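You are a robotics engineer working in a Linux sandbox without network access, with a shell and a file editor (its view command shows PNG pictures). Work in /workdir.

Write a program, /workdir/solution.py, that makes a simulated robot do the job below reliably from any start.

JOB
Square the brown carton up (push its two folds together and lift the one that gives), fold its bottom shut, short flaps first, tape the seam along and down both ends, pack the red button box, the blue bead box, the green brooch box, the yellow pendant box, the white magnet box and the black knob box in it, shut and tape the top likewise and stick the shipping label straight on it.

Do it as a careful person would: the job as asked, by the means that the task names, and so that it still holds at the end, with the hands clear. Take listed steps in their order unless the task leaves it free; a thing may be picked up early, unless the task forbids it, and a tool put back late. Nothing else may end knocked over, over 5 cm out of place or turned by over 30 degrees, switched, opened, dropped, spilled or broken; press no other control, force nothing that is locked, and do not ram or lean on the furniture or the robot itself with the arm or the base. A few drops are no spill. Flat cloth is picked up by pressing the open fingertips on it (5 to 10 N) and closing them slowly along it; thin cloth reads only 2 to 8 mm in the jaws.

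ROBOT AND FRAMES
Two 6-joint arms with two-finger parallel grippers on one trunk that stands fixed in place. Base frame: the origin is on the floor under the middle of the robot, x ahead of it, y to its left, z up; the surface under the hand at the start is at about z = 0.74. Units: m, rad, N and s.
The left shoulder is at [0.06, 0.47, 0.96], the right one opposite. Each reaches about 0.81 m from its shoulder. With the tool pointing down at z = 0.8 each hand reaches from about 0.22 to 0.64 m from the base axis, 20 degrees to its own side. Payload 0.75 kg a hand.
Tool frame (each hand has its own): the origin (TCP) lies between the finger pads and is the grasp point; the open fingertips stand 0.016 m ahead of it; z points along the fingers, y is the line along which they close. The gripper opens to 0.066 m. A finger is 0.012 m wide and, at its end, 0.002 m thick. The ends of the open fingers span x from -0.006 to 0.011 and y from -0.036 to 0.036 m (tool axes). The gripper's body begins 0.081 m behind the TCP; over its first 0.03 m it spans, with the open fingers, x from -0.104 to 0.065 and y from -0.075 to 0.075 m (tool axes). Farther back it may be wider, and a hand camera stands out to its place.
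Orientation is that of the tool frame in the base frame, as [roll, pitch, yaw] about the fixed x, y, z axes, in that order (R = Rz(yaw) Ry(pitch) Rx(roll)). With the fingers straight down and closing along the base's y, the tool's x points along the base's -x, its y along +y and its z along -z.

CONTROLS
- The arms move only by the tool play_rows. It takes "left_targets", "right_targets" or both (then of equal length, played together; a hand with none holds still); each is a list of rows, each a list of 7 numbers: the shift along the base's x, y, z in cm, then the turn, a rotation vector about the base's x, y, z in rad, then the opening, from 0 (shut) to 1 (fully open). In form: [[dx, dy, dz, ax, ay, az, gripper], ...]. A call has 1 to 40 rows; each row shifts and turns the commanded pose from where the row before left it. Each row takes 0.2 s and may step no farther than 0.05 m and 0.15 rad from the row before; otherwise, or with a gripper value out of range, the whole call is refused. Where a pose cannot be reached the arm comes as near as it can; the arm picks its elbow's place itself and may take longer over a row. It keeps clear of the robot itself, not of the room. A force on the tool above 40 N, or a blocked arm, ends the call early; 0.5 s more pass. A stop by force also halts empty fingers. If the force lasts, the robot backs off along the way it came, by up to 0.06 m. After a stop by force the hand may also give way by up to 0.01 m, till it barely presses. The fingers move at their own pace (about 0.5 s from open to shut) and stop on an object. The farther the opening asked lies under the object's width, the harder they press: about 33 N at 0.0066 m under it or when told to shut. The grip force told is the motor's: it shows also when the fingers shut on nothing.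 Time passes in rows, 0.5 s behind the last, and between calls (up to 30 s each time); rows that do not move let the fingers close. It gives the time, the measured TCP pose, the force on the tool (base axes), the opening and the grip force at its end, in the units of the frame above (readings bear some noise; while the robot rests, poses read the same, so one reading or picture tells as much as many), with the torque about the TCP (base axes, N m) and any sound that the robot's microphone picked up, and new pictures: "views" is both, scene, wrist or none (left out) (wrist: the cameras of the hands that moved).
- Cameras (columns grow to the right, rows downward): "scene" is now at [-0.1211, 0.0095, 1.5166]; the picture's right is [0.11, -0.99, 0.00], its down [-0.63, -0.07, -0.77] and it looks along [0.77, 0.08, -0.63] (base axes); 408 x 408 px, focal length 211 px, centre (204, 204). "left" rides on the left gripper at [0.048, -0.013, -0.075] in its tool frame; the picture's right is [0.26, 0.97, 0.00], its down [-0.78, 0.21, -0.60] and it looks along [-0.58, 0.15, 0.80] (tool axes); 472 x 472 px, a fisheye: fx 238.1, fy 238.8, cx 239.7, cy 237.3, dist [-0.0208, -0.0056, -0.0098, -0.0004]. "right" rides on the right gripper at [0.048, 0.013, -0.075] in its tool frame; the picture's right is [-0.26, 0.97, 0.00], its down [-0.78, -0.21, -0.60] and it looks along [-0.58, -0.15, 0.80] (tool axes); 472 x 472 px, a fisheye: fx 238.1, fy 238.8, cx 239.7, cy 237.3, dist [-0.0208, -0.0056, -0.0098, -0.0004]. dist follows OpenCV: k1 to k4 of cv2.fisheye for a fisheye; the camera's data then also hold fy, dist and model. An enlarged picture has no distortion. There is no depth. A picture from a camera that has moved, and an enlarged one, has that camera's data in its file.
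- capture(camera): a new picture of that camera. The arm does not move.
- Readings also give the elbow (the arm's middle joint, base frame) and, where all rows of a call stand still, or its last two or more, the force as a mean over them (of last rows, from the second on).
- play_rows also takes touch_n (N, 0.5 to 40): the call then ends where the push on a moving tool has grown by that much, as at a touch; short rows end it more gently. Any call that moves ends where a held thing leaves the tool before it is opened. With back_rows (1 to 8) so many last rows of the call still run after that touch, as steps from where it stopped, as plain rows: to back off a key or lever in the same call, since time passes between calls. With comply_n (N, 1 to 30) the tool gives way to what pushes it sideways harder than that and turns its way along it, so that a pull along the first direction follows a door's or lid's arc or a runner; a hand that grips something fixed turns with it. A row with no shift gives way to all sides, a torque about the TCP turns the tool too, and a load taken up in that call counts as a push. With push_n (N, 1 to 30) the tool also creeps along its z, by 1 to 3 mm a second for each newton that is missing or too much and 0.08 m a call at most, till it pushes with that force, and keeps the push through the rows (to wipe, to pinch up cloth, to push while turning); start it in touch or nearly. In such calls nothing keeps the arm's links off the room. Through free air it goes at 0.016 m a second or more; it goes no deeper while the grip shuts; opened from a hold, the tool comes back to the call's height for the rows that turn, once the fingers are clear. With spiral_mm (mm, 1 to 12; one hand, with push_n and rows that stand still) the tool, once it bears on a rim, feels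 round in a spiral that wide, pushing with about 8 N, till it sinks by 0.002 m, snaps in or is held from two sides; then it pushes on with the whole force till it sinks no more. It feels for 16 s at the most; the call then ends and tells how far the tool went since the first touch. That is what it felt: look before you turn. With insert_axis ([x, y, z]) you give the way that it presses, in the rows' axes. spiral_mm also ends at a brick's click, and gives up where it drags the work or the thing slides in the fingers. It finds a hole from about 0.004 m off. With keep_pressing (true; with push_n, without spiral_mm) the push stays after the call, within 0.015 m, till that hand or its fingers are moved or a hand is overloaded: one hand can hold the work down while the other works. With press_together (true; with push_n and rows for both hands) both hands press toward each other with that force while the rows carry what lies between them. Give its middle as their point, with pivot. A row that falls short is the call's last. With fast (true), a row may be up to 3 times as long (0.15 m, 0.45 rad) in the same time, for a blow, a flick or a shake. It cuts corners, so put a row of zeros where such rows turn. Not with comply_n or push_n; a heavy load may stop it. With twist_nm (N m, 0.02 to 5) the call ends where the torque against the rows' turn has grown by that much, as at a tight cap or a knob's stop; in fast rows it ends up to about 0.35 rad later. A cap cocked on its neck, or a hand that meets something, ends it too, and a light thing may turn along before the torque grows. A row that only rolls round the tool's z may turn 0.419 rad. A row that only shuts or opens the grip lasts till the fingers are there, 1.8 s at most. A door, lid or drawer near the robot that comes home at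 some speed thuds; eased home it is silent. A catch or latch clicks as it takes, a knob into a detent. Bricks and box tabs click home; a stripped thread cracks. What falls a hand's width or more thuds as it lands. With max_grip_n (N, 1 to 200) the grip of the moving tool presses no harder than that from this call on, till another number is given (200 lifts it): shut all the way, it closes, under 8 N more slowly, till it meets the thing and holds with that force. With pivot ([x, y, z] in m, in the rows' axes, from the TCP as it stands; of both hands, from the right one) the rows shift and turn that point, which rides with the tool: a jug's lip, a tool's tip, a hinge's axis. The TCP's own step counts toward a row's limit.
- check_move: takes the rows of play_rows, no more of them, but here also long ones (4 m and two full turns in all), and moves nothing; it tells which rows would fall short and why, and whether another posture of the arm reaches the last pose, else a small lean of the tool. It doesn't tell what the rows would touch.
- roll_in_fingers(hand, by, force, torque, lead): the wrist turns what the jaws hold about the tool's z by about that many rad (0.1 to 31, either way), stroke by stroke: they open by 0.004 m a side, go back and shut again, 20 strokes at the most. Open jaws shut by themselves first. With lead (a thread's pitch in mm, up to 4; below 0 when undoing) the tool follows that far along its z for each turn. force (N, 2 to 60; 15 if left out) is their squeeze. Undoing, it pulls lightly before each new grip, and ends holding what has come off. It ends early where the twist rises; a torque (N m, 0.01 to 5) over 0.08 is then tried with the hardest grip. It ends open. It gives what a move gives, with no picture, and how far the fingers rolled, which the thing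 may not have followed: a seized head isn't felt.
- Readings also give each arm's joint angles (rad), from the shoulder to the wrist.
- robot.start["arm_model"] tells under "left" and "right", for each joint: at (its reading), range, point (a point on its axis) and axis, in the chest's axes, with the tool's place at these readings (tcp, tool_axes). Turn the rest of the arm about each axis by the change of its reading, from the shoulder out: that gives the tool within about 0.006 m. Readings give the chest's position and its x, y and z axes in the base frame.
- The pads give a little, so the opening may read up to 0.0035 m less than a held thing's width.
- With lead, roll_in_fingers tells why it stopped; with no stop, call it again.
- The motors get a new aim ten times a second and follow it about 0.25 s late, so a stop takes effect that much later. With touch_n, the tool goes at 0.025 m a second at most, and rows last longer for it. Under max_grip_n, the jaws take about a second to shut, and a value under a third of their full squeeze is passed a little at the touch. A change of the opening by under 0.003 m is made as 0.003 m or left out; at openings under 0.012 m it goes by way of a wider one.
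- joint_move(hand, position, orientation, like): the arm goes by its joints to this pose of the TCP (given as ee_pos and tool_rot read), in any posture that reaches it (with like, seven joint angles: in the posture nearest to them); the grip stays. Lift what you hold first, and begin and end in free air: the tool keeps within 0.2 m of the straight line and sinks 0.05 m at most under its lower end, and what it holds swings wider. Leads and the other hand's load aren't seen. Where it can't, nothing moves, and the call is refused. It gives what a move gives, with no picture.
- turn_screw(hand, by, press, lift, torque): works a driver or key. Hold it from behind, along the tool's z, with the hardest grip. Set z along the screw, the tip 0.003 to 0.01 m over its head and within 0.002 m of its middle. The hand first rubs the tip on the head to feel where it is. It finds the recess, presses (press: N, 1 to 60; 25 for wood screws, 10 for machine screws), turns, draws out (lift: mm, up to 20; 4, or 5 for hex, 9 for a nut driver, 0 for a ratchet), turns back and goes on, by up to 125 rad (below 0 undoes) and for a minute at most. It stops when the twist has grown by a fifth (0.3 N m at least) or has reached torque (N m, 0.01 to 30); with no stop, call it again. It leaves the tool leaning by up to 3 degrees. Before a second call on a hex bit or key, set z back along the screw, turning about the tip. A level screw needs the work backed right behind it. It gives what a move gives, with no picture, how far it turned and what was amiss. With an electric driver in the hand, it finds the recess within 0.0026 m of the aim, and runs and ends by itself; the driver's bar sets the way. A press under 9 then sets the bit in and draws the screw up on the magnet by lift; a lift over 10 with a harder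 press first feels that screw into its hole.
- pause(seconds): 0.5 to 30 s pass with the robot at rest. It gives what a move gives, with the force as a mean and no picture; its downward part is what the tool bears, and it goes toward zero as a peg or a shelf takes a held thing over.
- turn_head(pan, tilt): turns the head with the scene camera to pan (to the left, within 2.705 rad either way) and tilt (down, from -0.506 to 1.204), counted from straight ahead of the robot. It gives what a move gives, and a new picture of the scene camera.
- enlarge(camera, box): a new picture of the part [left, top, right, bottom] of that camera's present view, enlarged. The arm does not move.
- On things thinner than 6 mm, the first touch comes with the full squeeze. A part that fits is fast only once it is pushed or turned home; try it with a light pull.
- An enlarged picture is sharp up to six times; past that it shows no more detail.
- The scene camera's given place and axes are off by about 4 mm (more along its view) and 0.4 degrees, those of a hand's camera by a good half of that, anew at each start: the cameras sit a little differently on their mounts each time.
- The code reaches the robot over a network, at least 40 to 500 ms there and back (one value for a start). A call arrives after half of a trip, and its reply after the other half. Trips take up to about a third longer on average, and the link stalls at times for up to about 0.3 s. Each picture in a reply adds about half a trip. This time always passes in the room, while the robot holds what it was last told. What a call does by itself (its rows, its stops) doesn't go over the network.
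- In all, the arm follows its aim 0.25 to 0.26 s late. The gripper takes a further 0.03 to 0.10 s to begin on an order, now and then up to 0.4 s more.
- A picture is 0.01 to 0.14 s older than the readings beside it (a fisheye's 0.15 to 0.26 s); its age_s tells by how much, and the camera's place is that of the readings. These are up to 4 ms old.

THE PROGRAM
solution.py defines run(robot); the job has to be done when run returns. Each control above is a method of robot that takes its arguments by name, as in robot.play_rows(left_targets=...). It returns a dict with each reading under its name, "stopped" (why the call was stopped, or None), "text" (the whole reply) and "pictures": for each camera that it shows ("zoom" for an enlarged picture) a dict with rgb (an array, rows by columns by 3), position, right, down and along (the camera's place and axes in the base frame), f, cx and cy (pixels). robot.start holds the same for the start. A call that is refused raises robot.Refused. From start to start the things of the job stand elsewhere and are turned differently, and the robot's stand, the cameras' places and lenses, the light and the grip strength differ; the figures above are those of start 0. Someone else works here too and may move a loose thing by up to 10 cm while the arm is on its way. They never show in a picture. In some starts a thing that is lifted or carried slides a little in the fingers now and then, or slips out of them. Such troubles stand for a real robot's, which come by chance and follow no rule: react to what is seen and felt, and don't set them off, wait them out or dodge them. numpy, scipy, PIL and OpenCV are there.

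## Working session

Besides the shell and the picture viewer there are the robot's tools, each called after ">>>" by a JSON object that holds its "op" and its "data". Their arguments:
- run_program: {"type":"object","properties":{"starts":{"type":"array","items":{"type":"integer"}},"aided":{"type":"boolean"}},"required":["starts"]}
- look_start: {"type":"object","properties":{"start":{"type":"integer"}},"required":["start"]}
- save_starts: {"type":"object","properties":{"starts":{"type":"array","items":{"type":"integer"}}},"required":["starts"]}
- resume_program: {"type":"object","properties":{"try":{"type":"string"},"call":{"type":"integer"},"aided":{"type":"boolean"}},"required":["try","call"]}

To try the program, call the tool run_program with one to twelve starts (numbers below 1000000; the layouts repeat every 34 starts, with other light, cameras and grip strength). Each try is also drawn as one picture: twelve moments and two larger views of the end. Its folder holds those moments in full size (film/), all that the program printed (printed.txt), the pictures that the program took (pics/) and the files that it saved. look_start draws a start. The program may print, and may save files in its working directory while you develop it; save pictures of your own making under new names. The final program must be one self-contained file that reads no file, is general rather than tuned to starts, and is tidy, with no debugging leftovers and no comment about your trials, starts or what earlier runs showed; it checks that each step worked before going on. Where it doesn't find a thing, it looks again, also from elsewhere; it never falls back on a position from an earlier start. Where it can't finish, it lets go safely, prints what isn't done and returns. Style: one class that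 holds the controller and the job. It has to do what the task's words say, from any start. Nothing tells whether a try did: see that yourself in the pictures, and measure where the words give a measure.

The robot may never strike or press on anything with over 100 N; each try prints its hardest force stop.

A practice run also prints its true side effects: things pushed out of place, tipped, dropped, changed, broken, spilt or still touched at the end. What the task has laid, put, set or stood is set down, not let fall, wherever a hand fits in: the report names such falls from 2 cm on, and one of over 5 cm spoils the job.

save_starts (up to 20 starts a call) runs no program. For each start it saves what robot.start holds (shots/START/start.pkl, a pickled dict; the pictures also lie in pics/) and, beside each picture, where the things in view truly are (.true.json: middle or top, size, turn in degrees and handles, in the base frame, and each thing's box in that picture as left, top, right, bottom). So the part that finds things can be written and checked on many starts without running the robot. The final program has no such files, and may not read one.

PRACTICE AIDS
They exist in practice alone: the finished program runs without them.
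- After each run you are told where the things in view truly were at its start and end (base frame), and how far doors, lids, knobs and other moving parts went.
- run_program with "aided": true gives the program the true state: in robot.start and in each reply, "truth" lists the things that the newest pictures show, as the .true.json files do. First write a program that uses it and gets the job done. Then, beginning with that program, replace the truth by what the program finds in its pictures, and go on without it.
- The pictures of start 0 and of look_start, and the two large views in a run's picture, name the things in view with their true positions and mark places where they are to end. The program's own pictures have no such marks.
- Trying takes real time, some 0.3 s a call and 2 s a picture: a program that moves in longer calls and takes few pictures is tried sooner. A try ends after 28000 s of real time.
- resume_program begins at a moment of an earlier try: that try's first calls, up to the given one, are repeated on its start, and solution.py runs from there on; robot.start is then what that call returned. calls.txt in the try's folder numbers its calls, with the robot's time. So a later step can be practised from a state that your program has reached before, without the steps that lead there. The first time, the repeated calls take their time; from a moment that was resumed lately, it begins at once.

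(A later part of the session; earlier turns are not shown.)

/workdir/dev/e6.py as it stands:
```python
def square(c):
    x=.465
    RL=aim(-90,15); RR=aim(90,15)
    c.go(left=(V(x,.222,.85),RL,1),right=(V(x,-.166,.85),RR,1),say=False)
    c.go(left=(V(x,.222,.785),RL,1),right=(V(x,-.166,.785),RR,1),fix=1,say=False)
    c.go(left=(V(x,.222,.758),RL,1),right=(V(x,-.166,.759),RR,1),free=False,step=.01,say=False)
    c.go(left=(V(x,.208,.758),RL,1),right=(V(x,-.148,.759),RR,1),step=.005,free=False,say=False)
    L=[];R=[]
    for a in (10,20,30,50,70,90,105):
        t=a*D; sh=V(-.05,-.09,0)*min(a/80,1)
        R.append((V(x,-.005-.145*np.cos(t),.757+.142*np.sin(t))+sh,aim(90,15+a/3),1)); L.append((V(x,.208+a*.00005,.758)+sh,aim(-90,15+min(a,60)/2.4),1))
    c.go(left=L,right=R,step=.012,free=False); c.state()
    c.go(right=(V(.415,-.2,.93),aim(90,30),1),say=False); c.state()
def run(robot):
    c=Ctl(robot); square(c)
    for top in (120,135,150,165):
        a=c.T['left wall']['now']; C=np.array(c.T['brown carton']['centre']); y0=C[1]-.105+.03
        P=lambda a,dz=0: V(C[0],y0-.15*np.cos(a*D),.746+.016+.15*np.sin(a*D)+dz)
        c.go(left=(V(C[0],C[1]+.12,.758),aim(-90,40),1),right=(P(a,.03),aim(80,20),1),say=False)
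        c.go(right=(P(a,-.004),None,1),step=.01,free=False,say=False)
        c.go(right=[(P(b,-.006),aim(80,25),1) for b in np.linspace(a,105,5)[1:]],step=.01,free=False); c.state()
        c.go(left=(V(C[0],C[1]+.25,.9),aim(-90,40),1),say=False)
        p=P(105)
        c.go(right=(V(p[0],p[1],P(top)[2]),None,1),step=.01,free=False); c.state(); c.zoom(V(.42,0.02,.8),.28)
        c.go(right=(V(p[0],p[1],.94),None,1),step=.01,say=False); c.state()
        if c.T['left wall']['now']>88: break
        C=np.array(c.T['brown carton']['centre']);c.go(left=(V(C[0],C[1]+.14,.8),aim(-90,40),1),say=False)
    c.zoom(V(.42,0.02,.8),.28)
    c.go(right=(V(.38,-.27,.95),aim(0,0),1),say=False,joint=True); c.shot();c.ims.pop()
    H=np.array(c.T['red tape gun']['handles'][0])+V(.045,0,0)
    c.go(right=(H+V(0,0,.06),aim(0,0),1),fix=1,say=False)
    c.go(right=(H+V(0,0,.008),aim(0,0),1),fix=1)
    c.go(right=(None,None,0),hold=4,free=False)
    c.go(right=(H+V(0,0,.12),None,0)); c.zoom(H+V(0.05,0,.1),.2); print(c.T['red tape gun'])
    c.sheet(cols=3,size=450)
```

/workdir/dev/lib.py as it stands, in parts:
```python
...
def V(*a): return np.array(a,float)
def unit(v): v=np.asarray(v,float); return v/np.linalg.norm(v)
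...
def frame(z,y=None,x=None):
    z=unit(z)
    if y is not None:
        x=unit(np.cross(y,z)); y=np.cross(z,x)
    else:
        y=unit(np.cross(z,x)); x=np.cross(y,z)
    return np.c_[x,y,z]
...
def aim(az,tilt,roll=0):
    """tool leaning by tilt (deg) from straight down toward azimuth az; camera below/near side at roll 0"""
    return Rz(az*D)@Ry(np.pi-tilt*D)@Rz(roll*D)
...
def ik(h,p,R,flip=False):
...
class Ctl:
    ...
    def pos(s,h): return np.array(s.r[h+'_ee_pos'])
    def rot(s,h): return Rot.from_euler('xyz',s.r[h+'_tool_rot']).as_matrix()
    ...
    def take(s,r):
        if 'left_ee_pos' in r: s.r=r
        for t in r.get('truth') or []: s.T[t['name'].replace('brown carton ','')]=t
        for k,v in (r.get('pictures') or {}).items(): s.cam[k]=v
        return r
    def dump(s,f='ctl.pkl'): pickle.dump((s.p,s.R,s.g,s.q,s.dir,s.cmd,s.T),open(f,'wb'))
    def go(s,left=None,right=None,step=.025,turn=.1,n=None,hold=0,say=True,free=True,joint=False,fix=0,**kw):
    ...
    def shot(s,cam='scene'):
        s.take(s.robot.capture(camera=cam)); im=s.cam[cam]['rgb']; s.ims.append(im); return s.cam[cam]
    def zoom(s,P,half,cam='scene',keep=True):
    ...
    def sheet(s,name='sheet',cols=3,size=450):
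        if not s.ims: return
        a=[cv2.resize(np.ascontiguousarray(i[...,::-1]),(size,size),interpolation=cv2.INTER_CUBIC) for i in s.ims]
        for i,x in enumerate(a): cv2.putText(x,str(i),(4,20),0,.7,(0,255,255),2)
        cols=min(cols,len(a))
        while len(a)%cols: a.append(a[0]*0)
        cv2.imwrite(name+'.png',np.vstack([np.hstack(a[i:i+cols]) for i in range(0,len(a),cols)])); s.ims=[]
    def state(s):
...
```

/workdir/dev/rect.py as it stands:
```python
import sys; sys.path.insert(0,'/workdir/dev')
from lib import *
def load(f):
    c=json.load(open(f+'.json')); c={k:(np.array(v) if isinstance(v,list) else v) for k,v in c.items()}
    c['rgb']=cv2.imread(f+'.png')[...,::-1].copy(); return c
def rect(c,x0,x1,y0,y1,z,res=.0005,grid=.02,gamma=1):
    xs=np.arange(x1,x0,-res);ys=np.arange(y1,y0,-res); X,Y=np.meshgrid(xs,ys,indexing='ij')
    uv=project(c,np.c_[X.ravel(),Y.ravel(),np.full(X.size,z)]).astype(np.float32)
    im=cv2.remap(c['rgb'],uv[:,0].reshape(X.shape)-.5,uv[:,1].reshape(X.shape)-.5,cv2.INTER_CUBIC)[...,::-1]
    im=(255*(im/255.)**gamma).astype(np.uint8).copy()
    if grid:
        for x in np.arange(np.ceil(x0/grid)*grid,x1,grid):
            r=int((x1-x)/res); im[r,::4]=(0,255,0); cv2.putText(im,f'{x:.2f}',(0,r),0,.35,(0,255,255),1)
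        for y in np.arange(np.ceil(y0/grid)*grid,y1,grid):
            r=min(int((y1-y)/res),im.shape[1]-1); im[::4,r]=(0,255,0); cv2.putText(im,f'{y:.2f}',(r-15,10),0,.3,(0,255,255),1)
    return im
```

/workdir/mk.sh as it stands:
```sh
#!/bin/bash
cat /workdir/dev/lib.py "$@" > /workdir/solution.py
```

View /workdir/v.png

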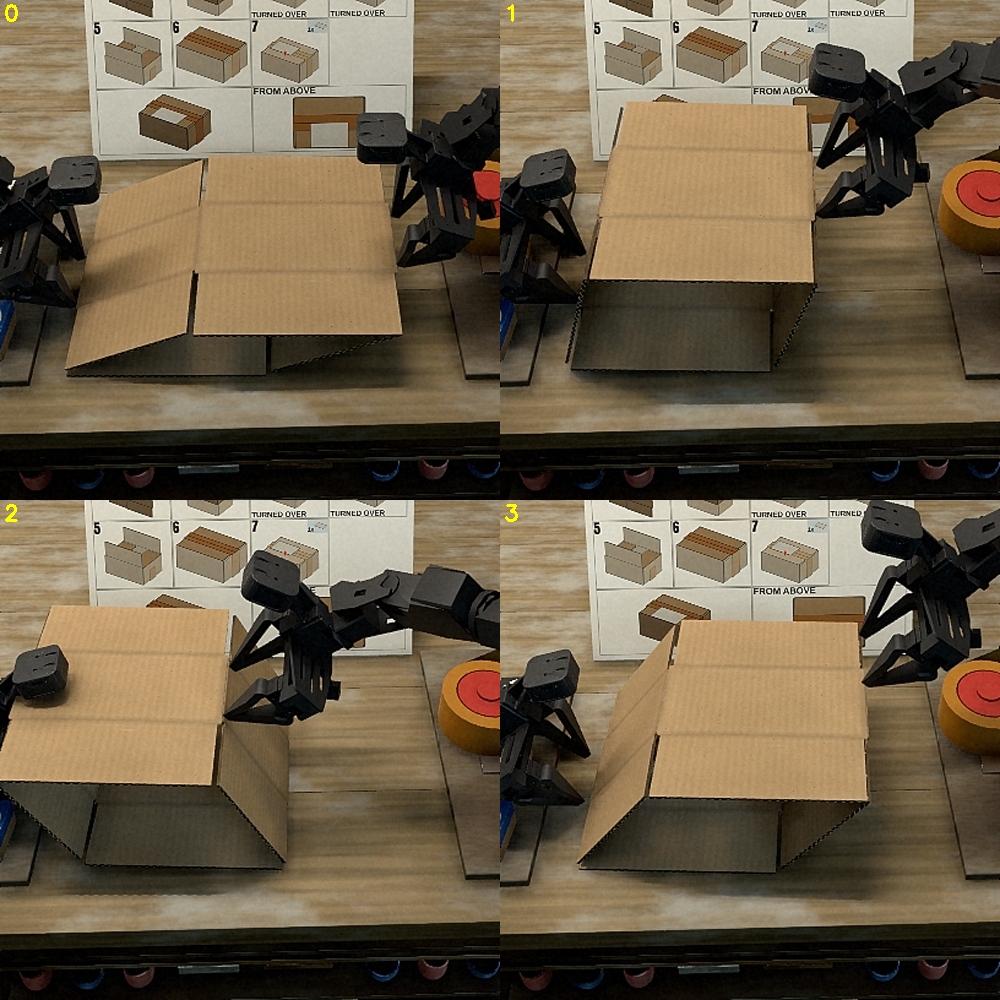

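```bash
cd /workdir; cat > lv.sh <<'EOF'
#!/bin/bash
cd /workdir; d=$(ls -dt runs/* | head -1); if [ -f $d/${1:-sheet}.png ]; then cp $d/${1:-sheet}.png v.png; else python3 -c "
import cv2; cv2.imwrite('v.png',cv2.imread('$d/film.png')[600:,120:520])"; echo nosheet; fi; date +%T
EOF
cat >> dev/lib.py <<'EOF'
    def carton(s):
        t=s.T['inside']; y=t['yaw']*D; return np.array(t['top'])+.042*V(-np.sin(y),np.cos(y),0)
def run(robot):
    c=Ctl(robot)
    try: main(c)
    finally: c.sheet(cols=getattr(c,'cols',3),size=getattr(c,'size',420))
EOF
python3 - <<'EOF'
s=open('dev/e6.py').read()
s=s.replace("def run(robot):\n    c=Ctl(robot); square(c)","def main(c):\n    square(c)").replace("np.array(c.T['brown carton']['centre'])","c.carton()").replace("    c.sheet(cols=3,size=450)\n","")
s=s.replace("sh=V(-.05,-.09,0)*min(a/80,1)","sh=V(-.05,-.09,0)*np.clip((a-30)/60,0,1)").replace(".145*np.cos(t)",".140*np.cos(t)").replace("for a in (10,20,30,50,70,90,105):","for a in (5,10,15,20,30,50,70,90,105):")
open('dev/e6.py','w').write(s)
EOF
./mk.sh dev/e6.py
```

```text
(no output)
```

>>> {"op": "run_program", "data": {"starts": [4], "aided": true}}

```text
start 4: the program ran to its end; ended at 93 s after 62 calls; force stops 0; side effects: tape gun is still touched; picture: runs/011_start4/film.png
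truly, at the start (base frame, m): red button box middle [0.395, 0.397, 0.769], turned -87.0 degrees; brown carton inside top [0.423, 0.1, 0.818], turned -90.0 degrees; blue bead box middle [0.395, 0.303, 0.769], turned -94.0 degrees; green brooch box middle [0.485, 0.397, 0.769], turned -89.0 degrees; yellow pendant box middle [0.485, 0.303, 0.769], turned -87.0 degrees; white magnet box middle [0.575, 0.397, 0.769], turned -94.0 degrees; black knob box middle [0.575, 0.303, 0.769], turned -89.0 degrees; shipping label middle [0.5, -0.407, 0.827], turned -90.0 degrees; brown carton back bottom flap middle [0.379, -0.05, 0.751], turned to 0.0 degrees (shut 90.0, open 0.0); brown carton front bottom flap middle [0.379, 0.1, 0.742], turned to 0.0 degrees (shut 90.0, open 0.0); brown carton left bottom flap middle [0.383, 0.13, 0.748], turned to 0.0 degrees (shut 90.0, open 0.0); brown carton back wall middle [0.466, -0.05, 0.751], turned to 178.0 degrees (shut 90.0, open 0.0); brown carton left wall middle [0.465, 0.13, 0.748], turned to 2.0 degrees (shut 90.0, open 0.0); brown carton back top flap middle [0.552, -0.05, 0.751], turned to 0.0 degrees (shut 90.0, open 0.0); brown carton front top flap middle [0.552, 0.1, 0.742], turned to 0.0 degrees (shut 90.0, open 0.0); brown carton left top flap middle [0.548, 0.13, 0.748], turned to 0.0 degrees (shut 90.0, open 0.0)
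truly, at the end (base frame, m): red button box middle [0.395, 0.397, 0.769], turned -87.0 degrees; brown carton inside top [0.393, 0.033, 0.818], turned -87.0 degrees; blue bead box middle [0.395, 0.303, 0.769], turned -94.0 degrees; green brooch box middle [0.485, 0.397, 0.769], turned -89.0 degrees; yellow pendant box middle [0.485, 0.303, 0.769], turned -87.0 degrees; white magnet box middle [0.575, 0.397, 0.769], turned -94.0 degrees; black knob box middle [0.575, 0.303, 0.769], turned -89.0 degrees; shipping label middle [0.5, -0.407, 0.827], turned -90.0 degrees; red tape gun middle [0.503, -0.256, 0.866], turned -1.0 degrees; brown carton left wall middle [0.433, 0.076, 0.783], turned to 30.2 degrees (shut 90.0, open 0.0); brown carton left top flap middle [0.516, 0.08, 0.783], turned to 0.0 degrees (shut 90.0, open 0.0); brown carton left bottom flap middle [0.351, 0.072, 0.783], turned to -0.1 degrees (shut 90.0, open 0.0); tape board middle [0.505, -0.335, 0.746], turned -90.0 degrees; brown carton right wall middle [0.443, -0.136, 0.78], turned to 30.2 degrees (shut 90.0, open 0.0); label feeder middle [0.526, -0.407, 0.789], turned -90.0 degrees; brown carton front bottom flap middle [0.349, 0.031, 0.742], turned to 0.8 degrees (shut 90.0, open 0.0)
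truly, parts that move: brown carton back bottom flap turns from 90 (shut) to 0 (open) degrees: 0 at the start, 0 to 0 on the way, 0 at the end; brown carton front bottom flap turns from 90 (shut) to 0 (open) degrees: 0 at the start, 0 to 0.8 on the way, 0.8 at the end; brown carton left bottom flap turns from 90 (shut) to 0 (open) degrees: 0 at the start, -0.1 to 0 on the way, -0.1 at the end; brown carton back wall turns from 90 (shut) to 0 (open) degrees: 178 at the start, 81.1 to 178 on the way, 152.9 at the end; brown carton left wall turns from 90 (shut) to 0 (open) degrees: 2 at the start, 2 to 98.9 on the way, 30.2 at the end; brown carton back top flap turns from 90 (shut) to 0 (open) degrees: 0 at the start, -0.8 to 0 on the way, -0.8 at the end; brown carton front top flap turns from 90 (shut) to 0 (open) degrees: 0 at the start, 0 to 1.1 on the way, 0.6 at the end; brown carton left top flap turns from 90 (shut) to 0 (open) degrees: 0 at the start, 0 to 0 on the way, 0 at the end
t14 l[439 154 755] e[24 30 -3] r6.4 F[ 4 28  0] r[436 -80 904] e[ 21 -21  10] r3.0 F[-12 -34  15]
    C[0.456, 0.02, 0.746] yaw-95.0 tilt2 bbf=0 bw=81 in[0.414, 0.02, 0.823] -95.0 lbf=0 ltf=0 lw=99 rbf=-0 rw=99
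    bbf=0 btf=0 bw=141 fbf=1 ftf=1 in[0.394, 0.01, 0.818] -92.0 lbf=0 ltf=0 lw=39
t23 r[436 -28 898] e[ 0  0 -3] r0.4 F[-7 -8 -1]
    bbf=0 btf=0 bw=144 fbf=1 ftf=1 in[0.394, 0.012, 0.818] -92.0 lbf=0 ltf=0 lw=36
t26 r[435 -27 890] e[-1  0 -2] r0.4 F[2 1 3]
    bbf=0 btf=0 bw=144 fbf=1 ftf=1 in[0.394, 0.012, 0.818] -92.0 lbf=0 ltf=0 lw=36
    C[0.436, 0.011, 0.742] yaw-92.0 tilt0 bbf=0 btf=0 bw=144 in[0.394, 0.012, 0.818] -92.0 lbf=0 ltf=0 lw=36
t38 r[436 -26 900] e[ 0  0 -1] r0.8 F[-7 -7 -1]
    C[0.436, 0.012, 0.742] yaw-93.0 tilt0 bbf=0 btf=0 bw=146 ftf=1 in[0.394, 0.014, 0.818] -93.0 lbf=0 ltf=0 lw=34
t42 r[435 -24 868] e[-1  2  0] r0.7 F[2 2 3]
    C[0.436, 0.012, 0.742] yaw-93.0 tilt0 bbf=0 btf=0 bw=146 fbf=1 in[0.394, 0.014, 0.818] -93.0 lbf=0 ltf=0 lw=34
    C[0.436, 0.012, 0.742] yaw-93.0 tilt0 bbf=0 btf=0 bw=146 in[0.394, 0.014, 0.818] -93.0 lbf=0 ltf=0 lw=34
t54 r[438 -25 903] e[2 0 2] r0.9 F[-7 -8 -1]
    C[0.436, 0.014, 0.742] yaw-92.0 tilt0 bbf=0 btf=0 bw=148 ftf=1 in[0.393, 0.015, 0.819] -92.0 lbf=0 ltf=0 lw=32
t58 r[436 -24 840] e[0 0 3] r0.7 F[2 2 3]
    C[0.436, 0.017, 0.743] yaw-91.0 tilt1 bbf=0 btf=0 bw=150 ftf=1 in[0.393, 0.018, 0.819] -91.0 lbf=0 ltf=0 lw=30
    C[0.436, 0.017, 0.742] yaw-91.0 tilt0 bbf=0 btf=0 bw=149 in[0.394, 0.018, 0.818] -91.0 lbf=0 ltf=0 lw=31
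t71 r[439 -19 900] e[ 3  0 -1] r0.8 F[-8 -8 -1]
    C[0.435, 0.021, 0.742] yaw-91.0 tilt0 bbf=0 btf=0 bw=150 ftf=1 in[0.393, 0.021, 0.818] -91.0 lbf=0 ltf=0 lw=30
t76 r[436 -19 805] e[1 0 4] r0.8 F[2 2 4]
    C[0.434, 0.036, 0.756] yaw-89.0 tilt8 btf=-1 bw=172 fbf=1 ftf=1 in[0.392, 0.045, 0.832] -89.0 lbf=-0 ltf=0 lw=8
    C[0.435, 0.031, 0.742] yaw-89.0 tilt0 bbf=0 btf=-1 bw=153 in[0.393, 0.031, 0.819] -89.0 lbf=-0 ltf=0 lw=27
t89 r[ 455 -279  789] e[ 0 -1  0] r0.3 F[2 2 3]
t91 r[ 454 -279  788] e[-1 -1 -2] r0.1 F[-6 -5  3] w21.8/33
t92 r[ 456 -277  889] e[  1   1 -12] r1.7 F[-1  0 -9] w21.8/33
{'name': 'red tape gun', 'centre': [0.503, -0.256, 0.866], 'size': [0.307, 0.125, 0.058], 'yaw': -1.0, 'tilt': 19, 'foot_top_z': [0.788, 0.943], 'handles': [[0.414, -0.272, 0.896]]}
```

```bash
/workdir/lv.sh
```

```text
03:36:19
```

View /workdir/v.png

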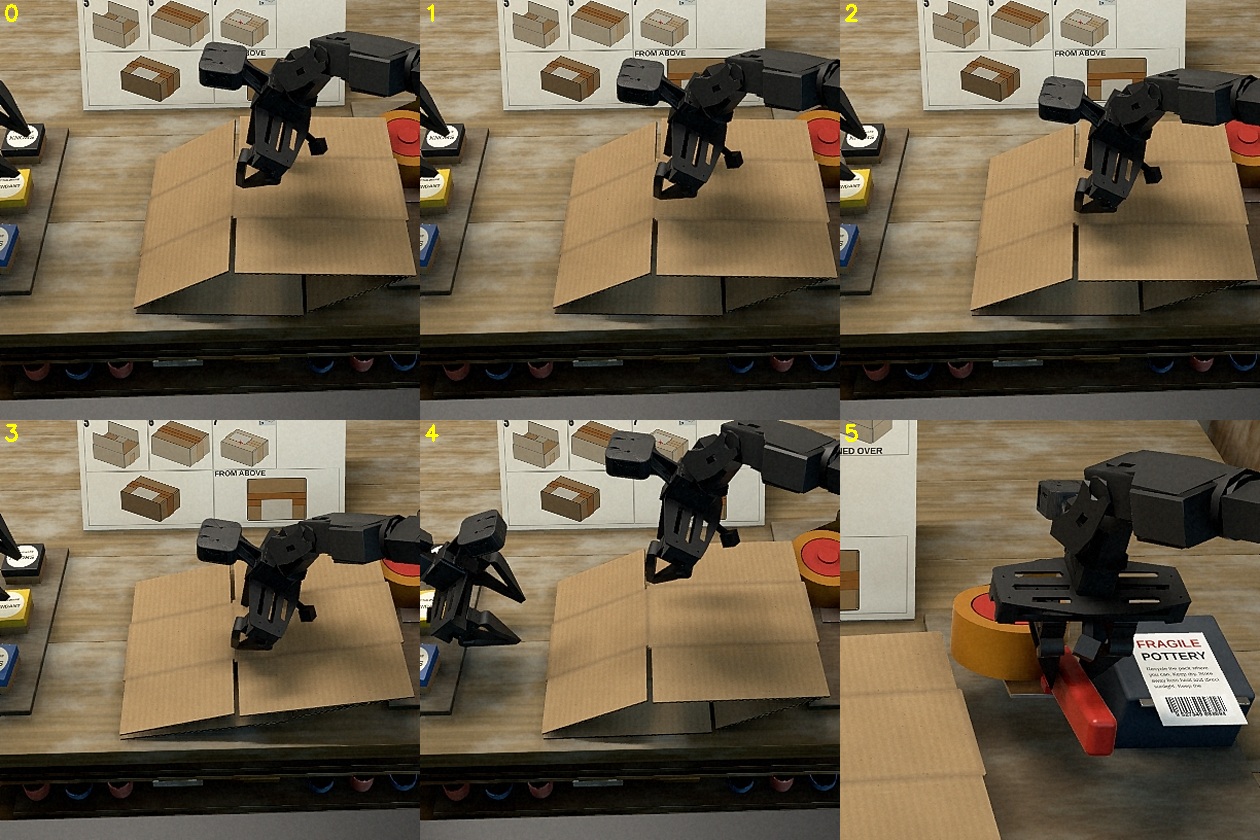

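```bash
cd /workdir
cat > dev/e7.py <<'EOF'
def gun(c):
    c.take(c.robot.capture(camera='scene')); t=c.T['red tape gun']; R=c.rot('right'); p=c.pos('right')
    a=R.T@(np.array(t['centre'])-p); b=R.T@(np.array(t['handles'][0])-p); d=a-b
    print('   gun in tool',np.round(a*1000),np.round(b*1000),'beta %.1f yaw %.1f'%(np.arctan2(d[2],-d[0])/D,np.arcsin(d[1]/np.linalg.norm(d))/D-10.25),'z',t['foot_top_z'])
    return np.arctan2(d[2],-d[0])
def main(c):
    c.go(right=(V(.38,-.27,.95),aim(0,0),1),say=False,joint=True); c.shot();c.ims.pop()
    H=np.array(c.T['red tape gun']['handles'][0])+V(.05,0,0)
    c.go(right=(H+V(0,0,.06),aim(0,0),.7),fix=1,say=False)
    c.go(right=(H+V(0,0,-.008),aim(0,0),.7),fix=1,step=.012)
    c.go(right=(None,None,0),hold=4,free=False); gun(c)
    c.go(right=(H+V(0,0,.15),None,0)); gun(c)
    c.robot.pause(seconds=10); gun(c); c.shot('right')
    # nose down, hub toward the robot/right
    az=45; n=V(np.cos(az*D),np.sin(az*D),0); m=np.cross(V(0,0,1),n); up=V(0,0,1)
    def pose(roller,lam,beta):
        gx=-np.cos(lam*D)*up-np.sin(lam*D)*m; gz=-n; gy=np.cross(gz,gx)
        G=np.c_[gx,gy,gz]; R=G@frame(V(np.sin(beta),0,-np.cos(beta)),y=V(0,1,0))
        return roller-G@V(.185,-.034,.008),R,0
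    b=gun(c)
    for lam in (0,30,60): print(ik('right',*pose(V(.46,-.05,.8),lam,b)[:2]))
    c.go(right=(V(.42,-.25,1.05),aim(20,45),0),say=False)
    c.go(right=pose(V(.46,-.08,.85),30,b),joint=True,fix=1); b=gun(c); c.zoom(V(.45,-.05,.9),.2); c.shot('right')
    c.go(left=(V(.5,.15,.79),aim(-30,30),0),say=False);c.go(left=(V(.5,.15,.758),aim(-30,30),0),free=False)
    P=V(.5,-.1,.765)
    c.go(right=pose(P+V(0,0,.02),30,b),fix=1); gun(c)
    c.go(right=pose(P-V(0,0,.006),30,b),free=False,step=.005); gun(c); c.zoom(P,.12)
    c.go(right=pose(P+.06*m-V(0,0,.006),30,b),free=False,step=.006); gun(c); c.zoom(P,.12)
    c.go(right=pose(P+.12*m-V(0,0,.006),30,b),free=False,step=.006); gun(c)
    c.go(right=pose(P+.14*m+V(0,0,.04),30,b),free=False,step=.006); gun(c); c.zoom(P+.07*m,.14); c.shot('right')
    c.dump()
EOF
./mk.sh dev/e7.py
```

```text
(no output)
```

>>> {"op": "run_program", "data": {"starts": [4], "aided": true}}

```text
start 4: the program ran to its end; ended at 52 s after 36 calls; force stops 0; side effects: tape gun is still touched; carton left is still touched; picture: runs/012_start4/film.png
truly, at the start (base frame, m): red button box middle [0.395, 0.397, 0.769], turned -87.0 degrees; brown carton inside top [0.423, 0.1, 0.818], turned -90.0 degrees; blue bead box middle [0.395, 0.303, 0.769], turned -94.0 degrees; green brooch box middle [0.485, 0.397, 0.769], turned -89.0 degrees; yellow pendant box middle [0.485, 0.303, 0.769], turned -87.0 degrees; white magnet box middle [0.575, 0.397, 0.769], turned -94.0 degrees; black knob box middle [0.575, 0.303, 0.769], turned -89.0 degrees; shipping label middle [0.5, -0.407, 0.827], turned -90.0 degrees; brown carton back bottom flap middle [0.379, -0.05, 0.751], turned to 0.0 degrees (shut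 90.0, open 0.0); brown carton front bottom flap middle [0.379, 0.1, 0.742], turned to 0.0 degrees (shut 90.0, open 0.0); brown carton left bottom flap middle [0.383, 0.13, 0.748], turned to 0.0 degrees (shut 90.0, open 0.0); brown carton back wall middle [0.466, -0.05, 0.751], turned to 178.0 degrees (shut 90.0, open 0.0); brown carton left wall middle [0.465, 0.13, 0.748], turned to 2.0 degrees (shut 90.0, open 0.0); brown carton back top flap middle [0.552, -0.05, 0.751], turned to 0.0 degrees (shut 90.0, open 0.0); brown carton front top flap middle [0.552, 0.1, 0.742], turned to 0.0 degrees (shut 90.0, open 0.0); brown carton left top flap middle [0.548, 0.13, 0.748], turned to 0.0 degrees (shut 90.0, open 0.0)
truly, at the end (base frame, m): brown carton middle [0.47, 0.098, 0.742], turned -91.0 degrees; red button box middle [0.395, 0.397, 0.769], turned -87.0 degrees; brown carton inside top [0.427, 0.099, 0.819], turned -91.0 degrees; blue bead box middle [0.395, 0.303, 0.769], turned -94.0 degrees; green brooch box middle [0.485, 0.397, 0.769], turned -89.0 degrees; yellow pendant box middle [0.485, 0.303, 0.769], turned -87.0 degrees; white magnet box middle [0.575, 0.397, 0.769], turned -94.0 degrees; black knob box middle [0.575, 0.303, 0.769], turned -89.0 degrees; shipping label middle [0.5, -0.407, 0.827], turned -90.0 degrees; brown carton left wall middle [0.47, 0.128, 0.748], turned to 2.0 degrees (shut 90.0, open 0.0); brown carton left top flap middle [0.552, 0.127, 0.748], turned to 0.0 degrees (shut 90.0, open 0.0); red tape gun middle [0.368, 0.023, 0.931], turned -46.0 degrees; brown carton left bottom flap middle [0.388, 0.129, 0.748], turned to 0.0 degrees (shut 90.0, open 0.0); brown carton front bottom flap middle [0.383, 0.099, 0.742], turned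 to 0.0 degrees (shut 90.0, open 0.0); order board middle [0.485, 0.35, 0.746], turned -90.0 degrees; brown carton back wall middle [0.468, -0.052, 0.751], turned to 178.0 degrees (shut 90.0, open 0.0)
truly, parts that move: brown carton back bottom flap turns from 90 (shut) to 0 (open) degrees: 0 at the start, 0 to 0.2 on the way, 0.2 at the end; brown carton front bottom flap turns from 90 (shut) to 0 (open) degrees: 0 at the start, 0 to 0 on the way, 0 at the end; brown carton left bottom flap turns from 90 (shut) to 0 (open) degrees: 0 at the start, 0 to 0 on the way, 0 at the end; brown carton back wall turns from 90 (shut) to 0 (open) degrees: 178 at the start, 178 to 178 on the way, 178 at the end; brown carton left wall turns from 90 (shut) to 0 (open) degrees: 2 at the start, 2 to 2 on the way, 2 at the end; brown carton back top flap turns from 90 (shut) to 0 (open) degrees: 0 at the start, 0 to 0 on the way, 0 at the end; brown carton front top flap turns from 90 (shut) to 0 (open) degrees: 0 at the start, 0 to 0 on the way, 0 at the end; brown carton left top flap turns from 90 (shut) to 0 (open) degrees: 0 at the start, 0 to 0 on the way, 0 at the end
t8 r[ 457 -276  773] e[-3  1  0] r0.0 F[2 1 2] w45.9/0
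t9 r[ 462 -279  772] e[ 2 -2  0] r0.2 F[-7 -3  1] w45.9/0
t10 r[ 461 -278  772] e[ 1 -1 -1] r0.5 F[7 2 0] w21.8/33
   gun in tool [-43.  21.  -9.] [51.  5. -9.] beta 0.1 yaw -0.7 z [0.752, 0.81]
t12 r[ 458 -276  916] e[ -2   1 -15] r1.6 F[ 0  0 -8] w21.8/33
   gun in tool [-43.  20.  -5.] [ 50.   5. -15.] beta 5.9 yaw -1.0 z [0.871, 0.968]
   gun in tool [-43.  20.  -5.] [ 50.   5. -15.] beta 5.9 yaw -1.0 z [0.87, 0.969]
   gun in tool [-43.  20.  -5.] [ 50.   5. -15.] beta 5.9 yaw -1.0 z [0.87, 0.969]
[0.7344 0.4023 1.9302 3.0587 0.6597 0.0602]
[ 1.0068  0.4485  1.8949 -2.7236  0.7238 -0.8221]
[ 1.2088  0.6616  1.7714 -2.478   0.9205 -1.4625]
t34 r[ 422  -26 1031] e[1 4 4] r4.6 F[-3 -3 -3] w21.8/33
t35 r[ 420  -32 1023] e[-1 -2 -4] r1.1 F[1 1 0] w21.8/33
   gun in tool [-48.   4.  -6.] [ 45. -11. -23.] beta 10.4 yaw -1.5 z [0.82, 1.149]
t40 l[504 149 768] e[ 4 -1 10] r1.1 F[-9  6 14] w0.0/26
t42 r[462 -51 963] e[ 1 -1  0] r0.2 F[-5 -5 -2] w21.8/33
   gun in tool [-49.   5.  -6.] [ 43. -10. -22.] beta 9.9 yaw -1.1 z [0.758, 1.09]
t43 r[461 -48 950] e[ 0  2 14] r2.6 F[0 1 7] w21.8/33
   gun in tool [-49.   4.  -7.] [ 44. -10. -23.] beta 10.0 yaw -1.7 z [0.748, 1.077]
t46 r[420  -7 949] e[ 2  1 13] r2.9 F[-1 -6  5] w21.8/32
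   gun in tool [-48.   4.  -7.] [ 45. -12. -23.] beta 10.2 yaw -1.1 z [0.748, 1.076]
t49 r[378  36 948] e[ 2  1 12] r2.9 F[-2 -6  6] w21.8/33
   gun in tool [-46.   3.  -5.] [ 46. -12. -23.] beta 11.1 yaw -1.1 z [0.748, 1.076]
t52 r[361  50 967] e[ -1   1 -15] r1.2 F[ -1  -1 -10] w21.8/33
   gun in tool [-46.   2.  -6.] [ 47. -13. -24.] beta 10.9 yaw -1.3 z [0.765, 1.097]
```

```bash
/workdir/lv.sh
```

```text
03:41:04
```

View /workdir/v.png

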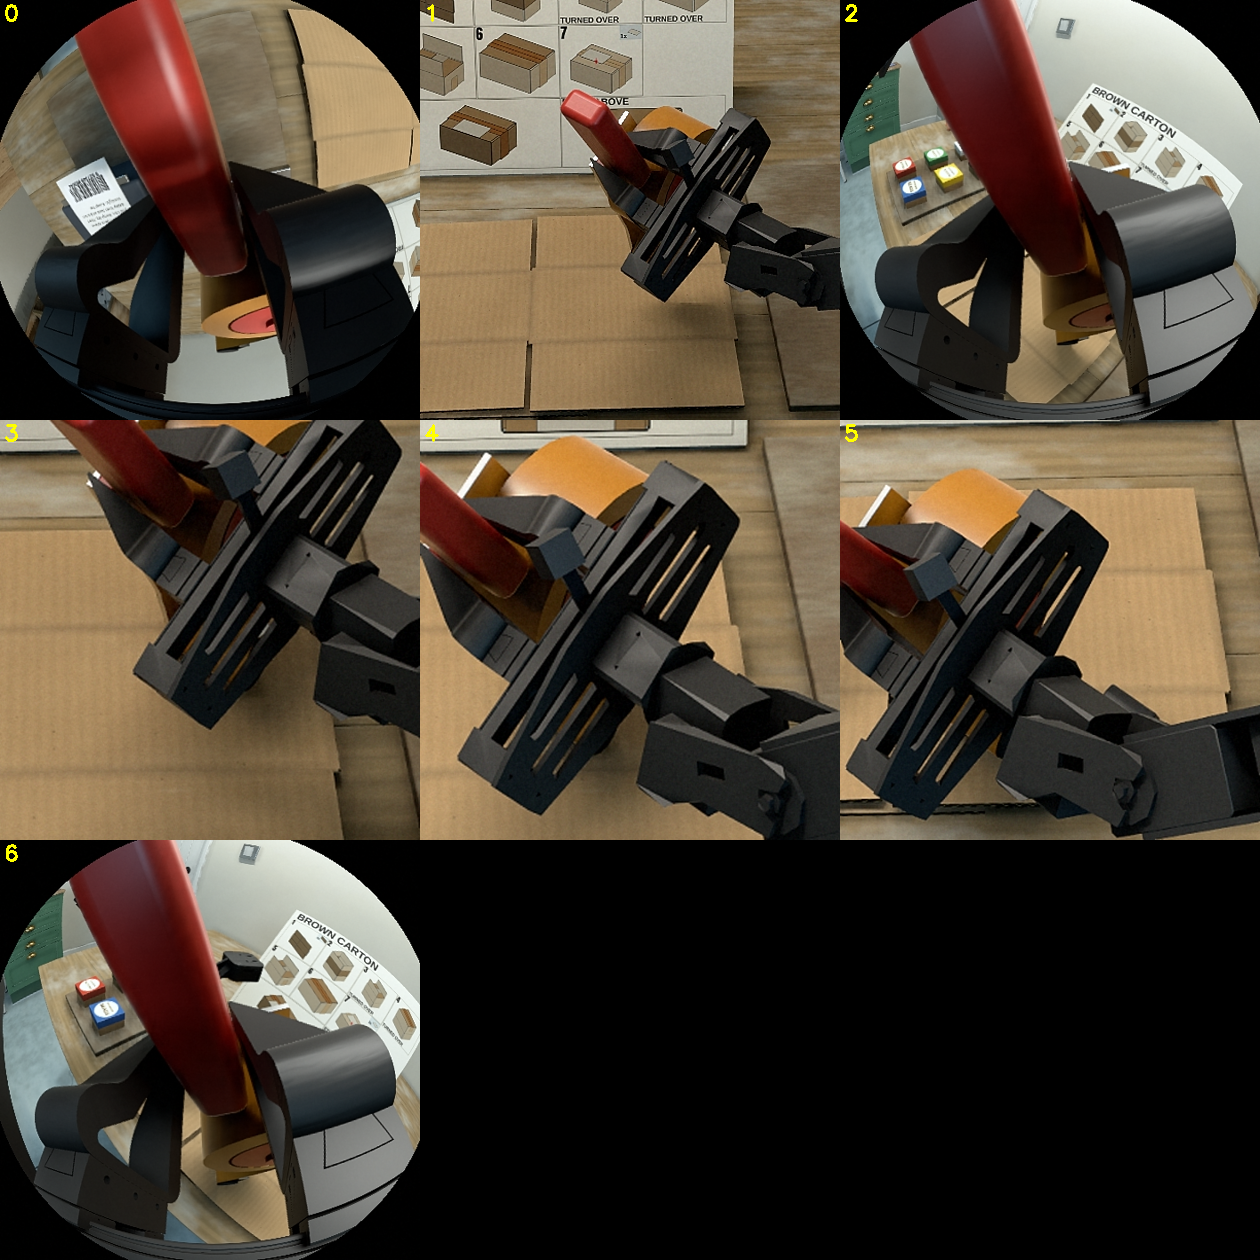

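```bash
cd /workdir; cat >> dev/lib.py <<'EOF'
def resume(c,run):
    c.p,c.R,c.g,c.q,c.dir,c.cmd,T=pickle.load(open(f'/workdir/runs/{run}/ctl.pkl','rb')); c.T={**T,**c.T}
def lookat(h,cam,target,roll_hint=V(0,0,1)):
    """tool pose that puts the wrist camera at cam looking at target (fingers' side up in the picture)"""
    sg=1 if h=='left' else -1
    a=unit(target-cam); dn=unit(roll_hint-a*(a@roll_hint)); W=np.c_[np.cross(dn,a),dn,a]
    A=unit(V(-.58,.15*sg,.8)); r=unit(V(.26*sg,.97,0)); r=unit(r-A*(A@r)); C=np.c_[r,np.cross(A,r),A]
    R=W@C.T; return cam-R@V(.048,-.013*sg,-.075),R
EOF
cat > dev/e8.py <<'EOF'
def main(c):
    resume(c,'012_start4'); c.shot(); c.ims=[]
    c.go(left=(V(.5,.15,.82),None,1))
    P=V(.44,-.04,.76)
    c.go(left=(V(.52,.14,.84),aim(-110,50),1),joint=True)
    c.shot('left'); c.zoom(P,.08,'left')
    c.go(right=(c.p['right']+V(0,0,.06),None,0),step=.01,free=False);  c.zoom(P+V(0,0,.03),.1,'left')
    c.go(right=(c.p['right']+V(-.03,-.15,.05),None,0),step=.02,free=False);  c.shot('left'); c.zoom(P,.2); c.state()
EOF
./mk.sh dev/e8.py; tail -2 runs/012_start4/calls.txt
```

```text
35 51.7 s enlarge
36 51.8 s capture
```

>>> {"op": "resume_program", "data": {"try": "012_start4", "call": 36, "aided": true}}

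```text
start 4: the program ran to its end; ended at 63 s after 11 calls; force stops 0; side effects: tape gun is still touched; picture: runs/013_start4/film.png
truly, at the start (base frame, m): red button box middle [0.395, 0.397, 0.769], turned -87.0 degrees; brown carton inside top [0.423, 0.1, 0.818], turned -90.0 degrees; blue bead box middle [0.395, 0.303, 0.769], turned -94.0 degrees; green brooch box middle [0.485, 0.397, 0.769], turned -89.0 degrees; yellow pendant box middle [0.485, 0.303, 0.769], turned -87.0 degrees; white magnet box middle [0.575, 0.397, 0.769], turned -94.0 degrees; black knob box middle [0.575, 0.303, 0.769], turned -89.0 degrees; shipping label middle [0.5, -0.407, 0.827], turned -90.0 degrees; brown carton back bottom flap middle [0.379, -0.05, 0.751], turned to 0.0 degrees (shut 90.0, open 0.0); brown carton front bottom flap middle [0.379, 0.1, 0.742], turned to 0.0 degrees (shut 90.0, open 0.0); brown carton left bottom flap middle [0.383, 0.13, 0.748], turned to 0.0 degrees (shut 90.0, open 0.0); brown carton back wall middle [0.466, -0.05, 0.751], turned to 178.0 degrees (shut 90.0, open 0.0); brown carton left wall middle [0.465, 0.13, 0.748], turned to 2.0 degrees (shut 90.0, open 0.0); brown carton back top flap middle [0.552, -0.05, 0.751], turned to 0.0 degrees (shut 90.0, open 0.0); brown carton front top flap middle [0.552, 0.1, 0.742], turned to 0.0 degrees (shut 90.0, open 0.0); brown carton left top flap middle [0.548, 0.13, 0.748], turned to 0.0 degrees (shut 90.0, open 0.0)
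truly, at the end (base frame, m): red button box middle [0.395, 0.397, 0.769], turned -87.0 degrees; brown carton inside top [0.434, 0.116, 0.818], turned -90.0 degrees; blue bead box middle [0.395, 0.303, 0.769], turned -94.0 degrees; green brooch box middle [0.485, 0.397, 0.769], turned -89.0 degrees; yellow pendant box middle [0.485, 0.303, 0.769], turned -87.0 degrees; white magnet box middle [0.575, 0.397, 0.769], turned -94.0 degrees; black knob box middle [0.575, 0.303, 0.769], turned -89.0 degrees; shipping label middle [0.5, -0.407, 0.827], turned -90.0 degrees; red tape gun middle [0.34, -0.122, 1.056], turned -44.0 degrees; brown carton left top flap middle [0.558, 0.147, 0.748], turned to 0.0 degrees (shut 90.0, open 0.0); brown carton front top flap middle [0.562, 0.117, 0.742], turned to 0.0 degrees (shut 90.0, open 0.0); brown carton left wall middle [0.476, 0.147, 0.748], turned to 2.0 degrees (shut 90.0, open 0.0); brown carton left bottom flap middle [0.393, 0.146, 0.748], turned to 0.0 degrees (shut 90.0, open 0.0); brown carton front bottom flap middle [0.39, 0.116, 0.742], turned to 0.0 degrees (shut 90.0, open 0.0); brown carton back top flap middle [0.563, -0.033, 0.751], turned to 0.0 degrees (shut 90.0, open 0.0); brown carton back wall middle [0.477, -0.033, 0.751], turned to 178.0 degrees (shut 90.0, open 0.0)
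truly, parts that move: brown carton back bottom flap turns from 90 (shut) to 0 (open) degrees: 0 at the start, 0 to 0.4 on the way, 0.4 at the end; brown carton front bottom flap turns from 90 (shut) to 0 (open) degrees: 0 at the start, 0 to 0 on the way, 0 at the end; brown carton left bottom flap turns from 90 (shut) to 0 (open) degrees: 0 at the start, 0 to 0 on the way, 0 at the end; brown carton back wall turns from 90 (shut) to 0 (open) degrees: 178 at the start, 178 to 178 on the way, 178 at the end; brown carton left wall turns from 90 (shut) to 0 (open) degrees: 2 at the start, 2 to 2 on the way, 2 at the end; brown carton back top flap turns from 90 (shut) to 0 (open) degrees: 0 at the start, 0 to 0 on the way, 0 at the end; brown carton front top flap turns from 90 (shut) to 0 (open) degrees: 0 at the start, 0 to 0 on the way, 0 at the end; brown carton left top flap turns from 90 (shut) to 0 (open) degrees: 0 at the start, 0 to 0 on the way, 0 at the end
t53 l[498 151 810] e[ -2   1 -10] r0.7 F[-1  1 -4]
t58 l[525 142 848] e[5 2 8] r2.3 F[-12   4   2]
t60 r[ 362   55 1026] e[  0   6 -16] r1.2 F[-1 -1 -9] w21.8/33
t63 r[ 334  -96 1092] e[2 4 0] r0.3 F[ 2  7 -4] w21.8/33
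    btf=0 bw=178 fbf=0 ftf=0 in[0.434, 0.116, 0.818] -90.0 lbf=0 ltf=0 lw=2
```

```bash
/workdir/lv.sh
```

```text
03:46:06
```

View /workdir/v.png

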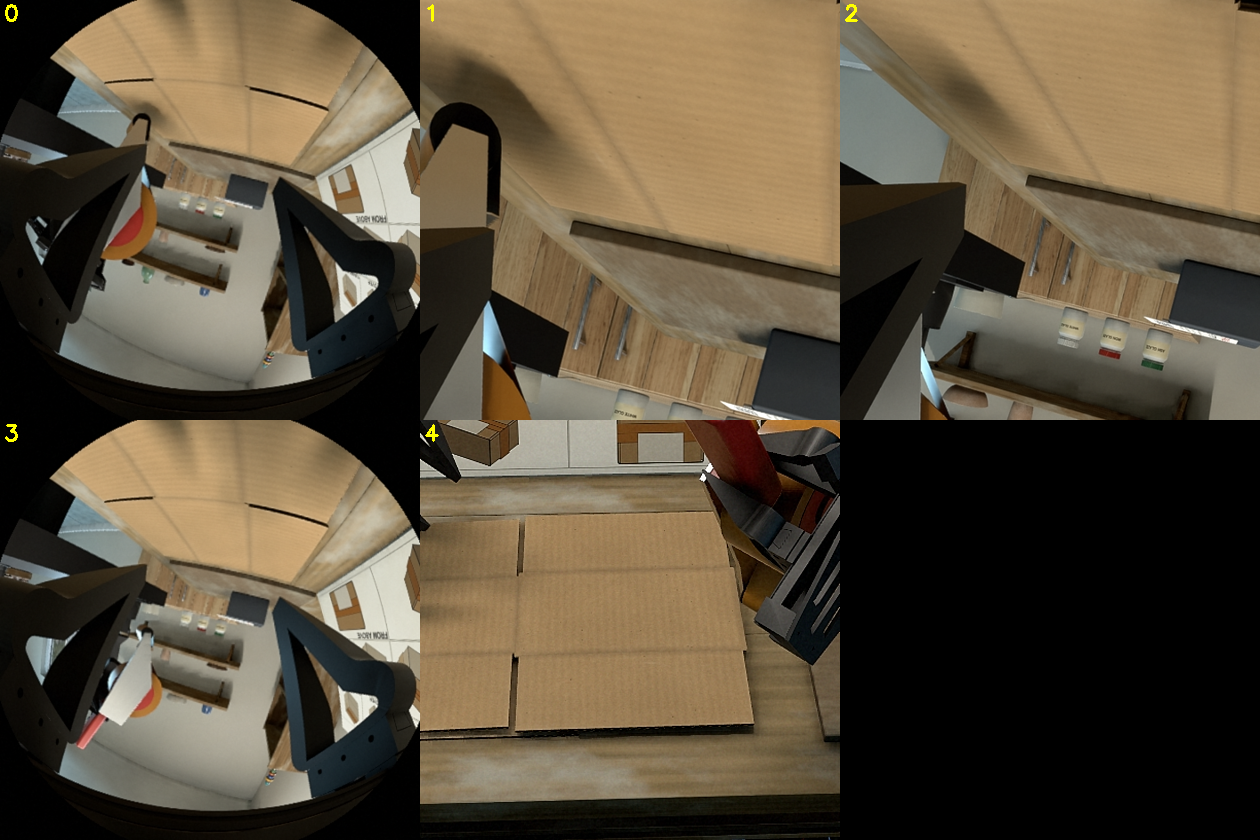

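```bash
cd /workdir; cat > dev/e9.py <<'EOF'
def gunpose(c):
    c.take(c.robot.capture(camera='scene')); t=c.T['red tape gun']
    print('   gun',t['centre'],t['handles'][0],t['yaw'],t['tilt'],t['foot_top_z']); return t
def main(c):
    resume(c,'012_start4'); c.shot(); c.ims=[]
    c.go(left=(V(.5,.15,.82),None,1),say=False)
    az=45; n=V(np.cos(az*D),np.sin(az*D),0); m=np.cross(V(0,0,1),n); up=V(0,0,1)
    def pose(roller,lam,beta=10*D):
        gx=-np.cos(lam*D)*up-np.sin(lam*D)*m; gz=-n; gy=np.cross(gz,gx)
        G=np.c_[gx,gy,gz]; R=G@frame(V(np.sin(beta),0,-np.cos(beta)),y=V(0,1,0))
        return roller-G@V(.185,-.045,.008),R,0
    P=V(.48,-.05,.765)
    c.go(left=(V(.53,.1,.83),aim(-110,35),1),joint=True)
    for lam in (30,0,-25,-38):
        c.go(right=pose(P+V(0,0,.03),lam),fix=1,say=False); gunpose(c)
        c.go(right=pose(P-V(0,0,.012),lam),free=False,step=.005,hold=3); gunpose(c)
        c.go(right=pose(P+.04*m-V(0,0,.012),lam),free=False,step=.005); c.zoom(P+.02*m+V(0,0,.01),.05,'left')
        c.go(right=pose(P+.06*m+V(0,0,.03),lam),free=False,step=.01); c.zoom(P+.03*m+V(0,0,.02),.07,'left')
    c.cols=4;c.size=380
EOF
./mk.sh dev/e9.py
```

```text
(no output)
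```

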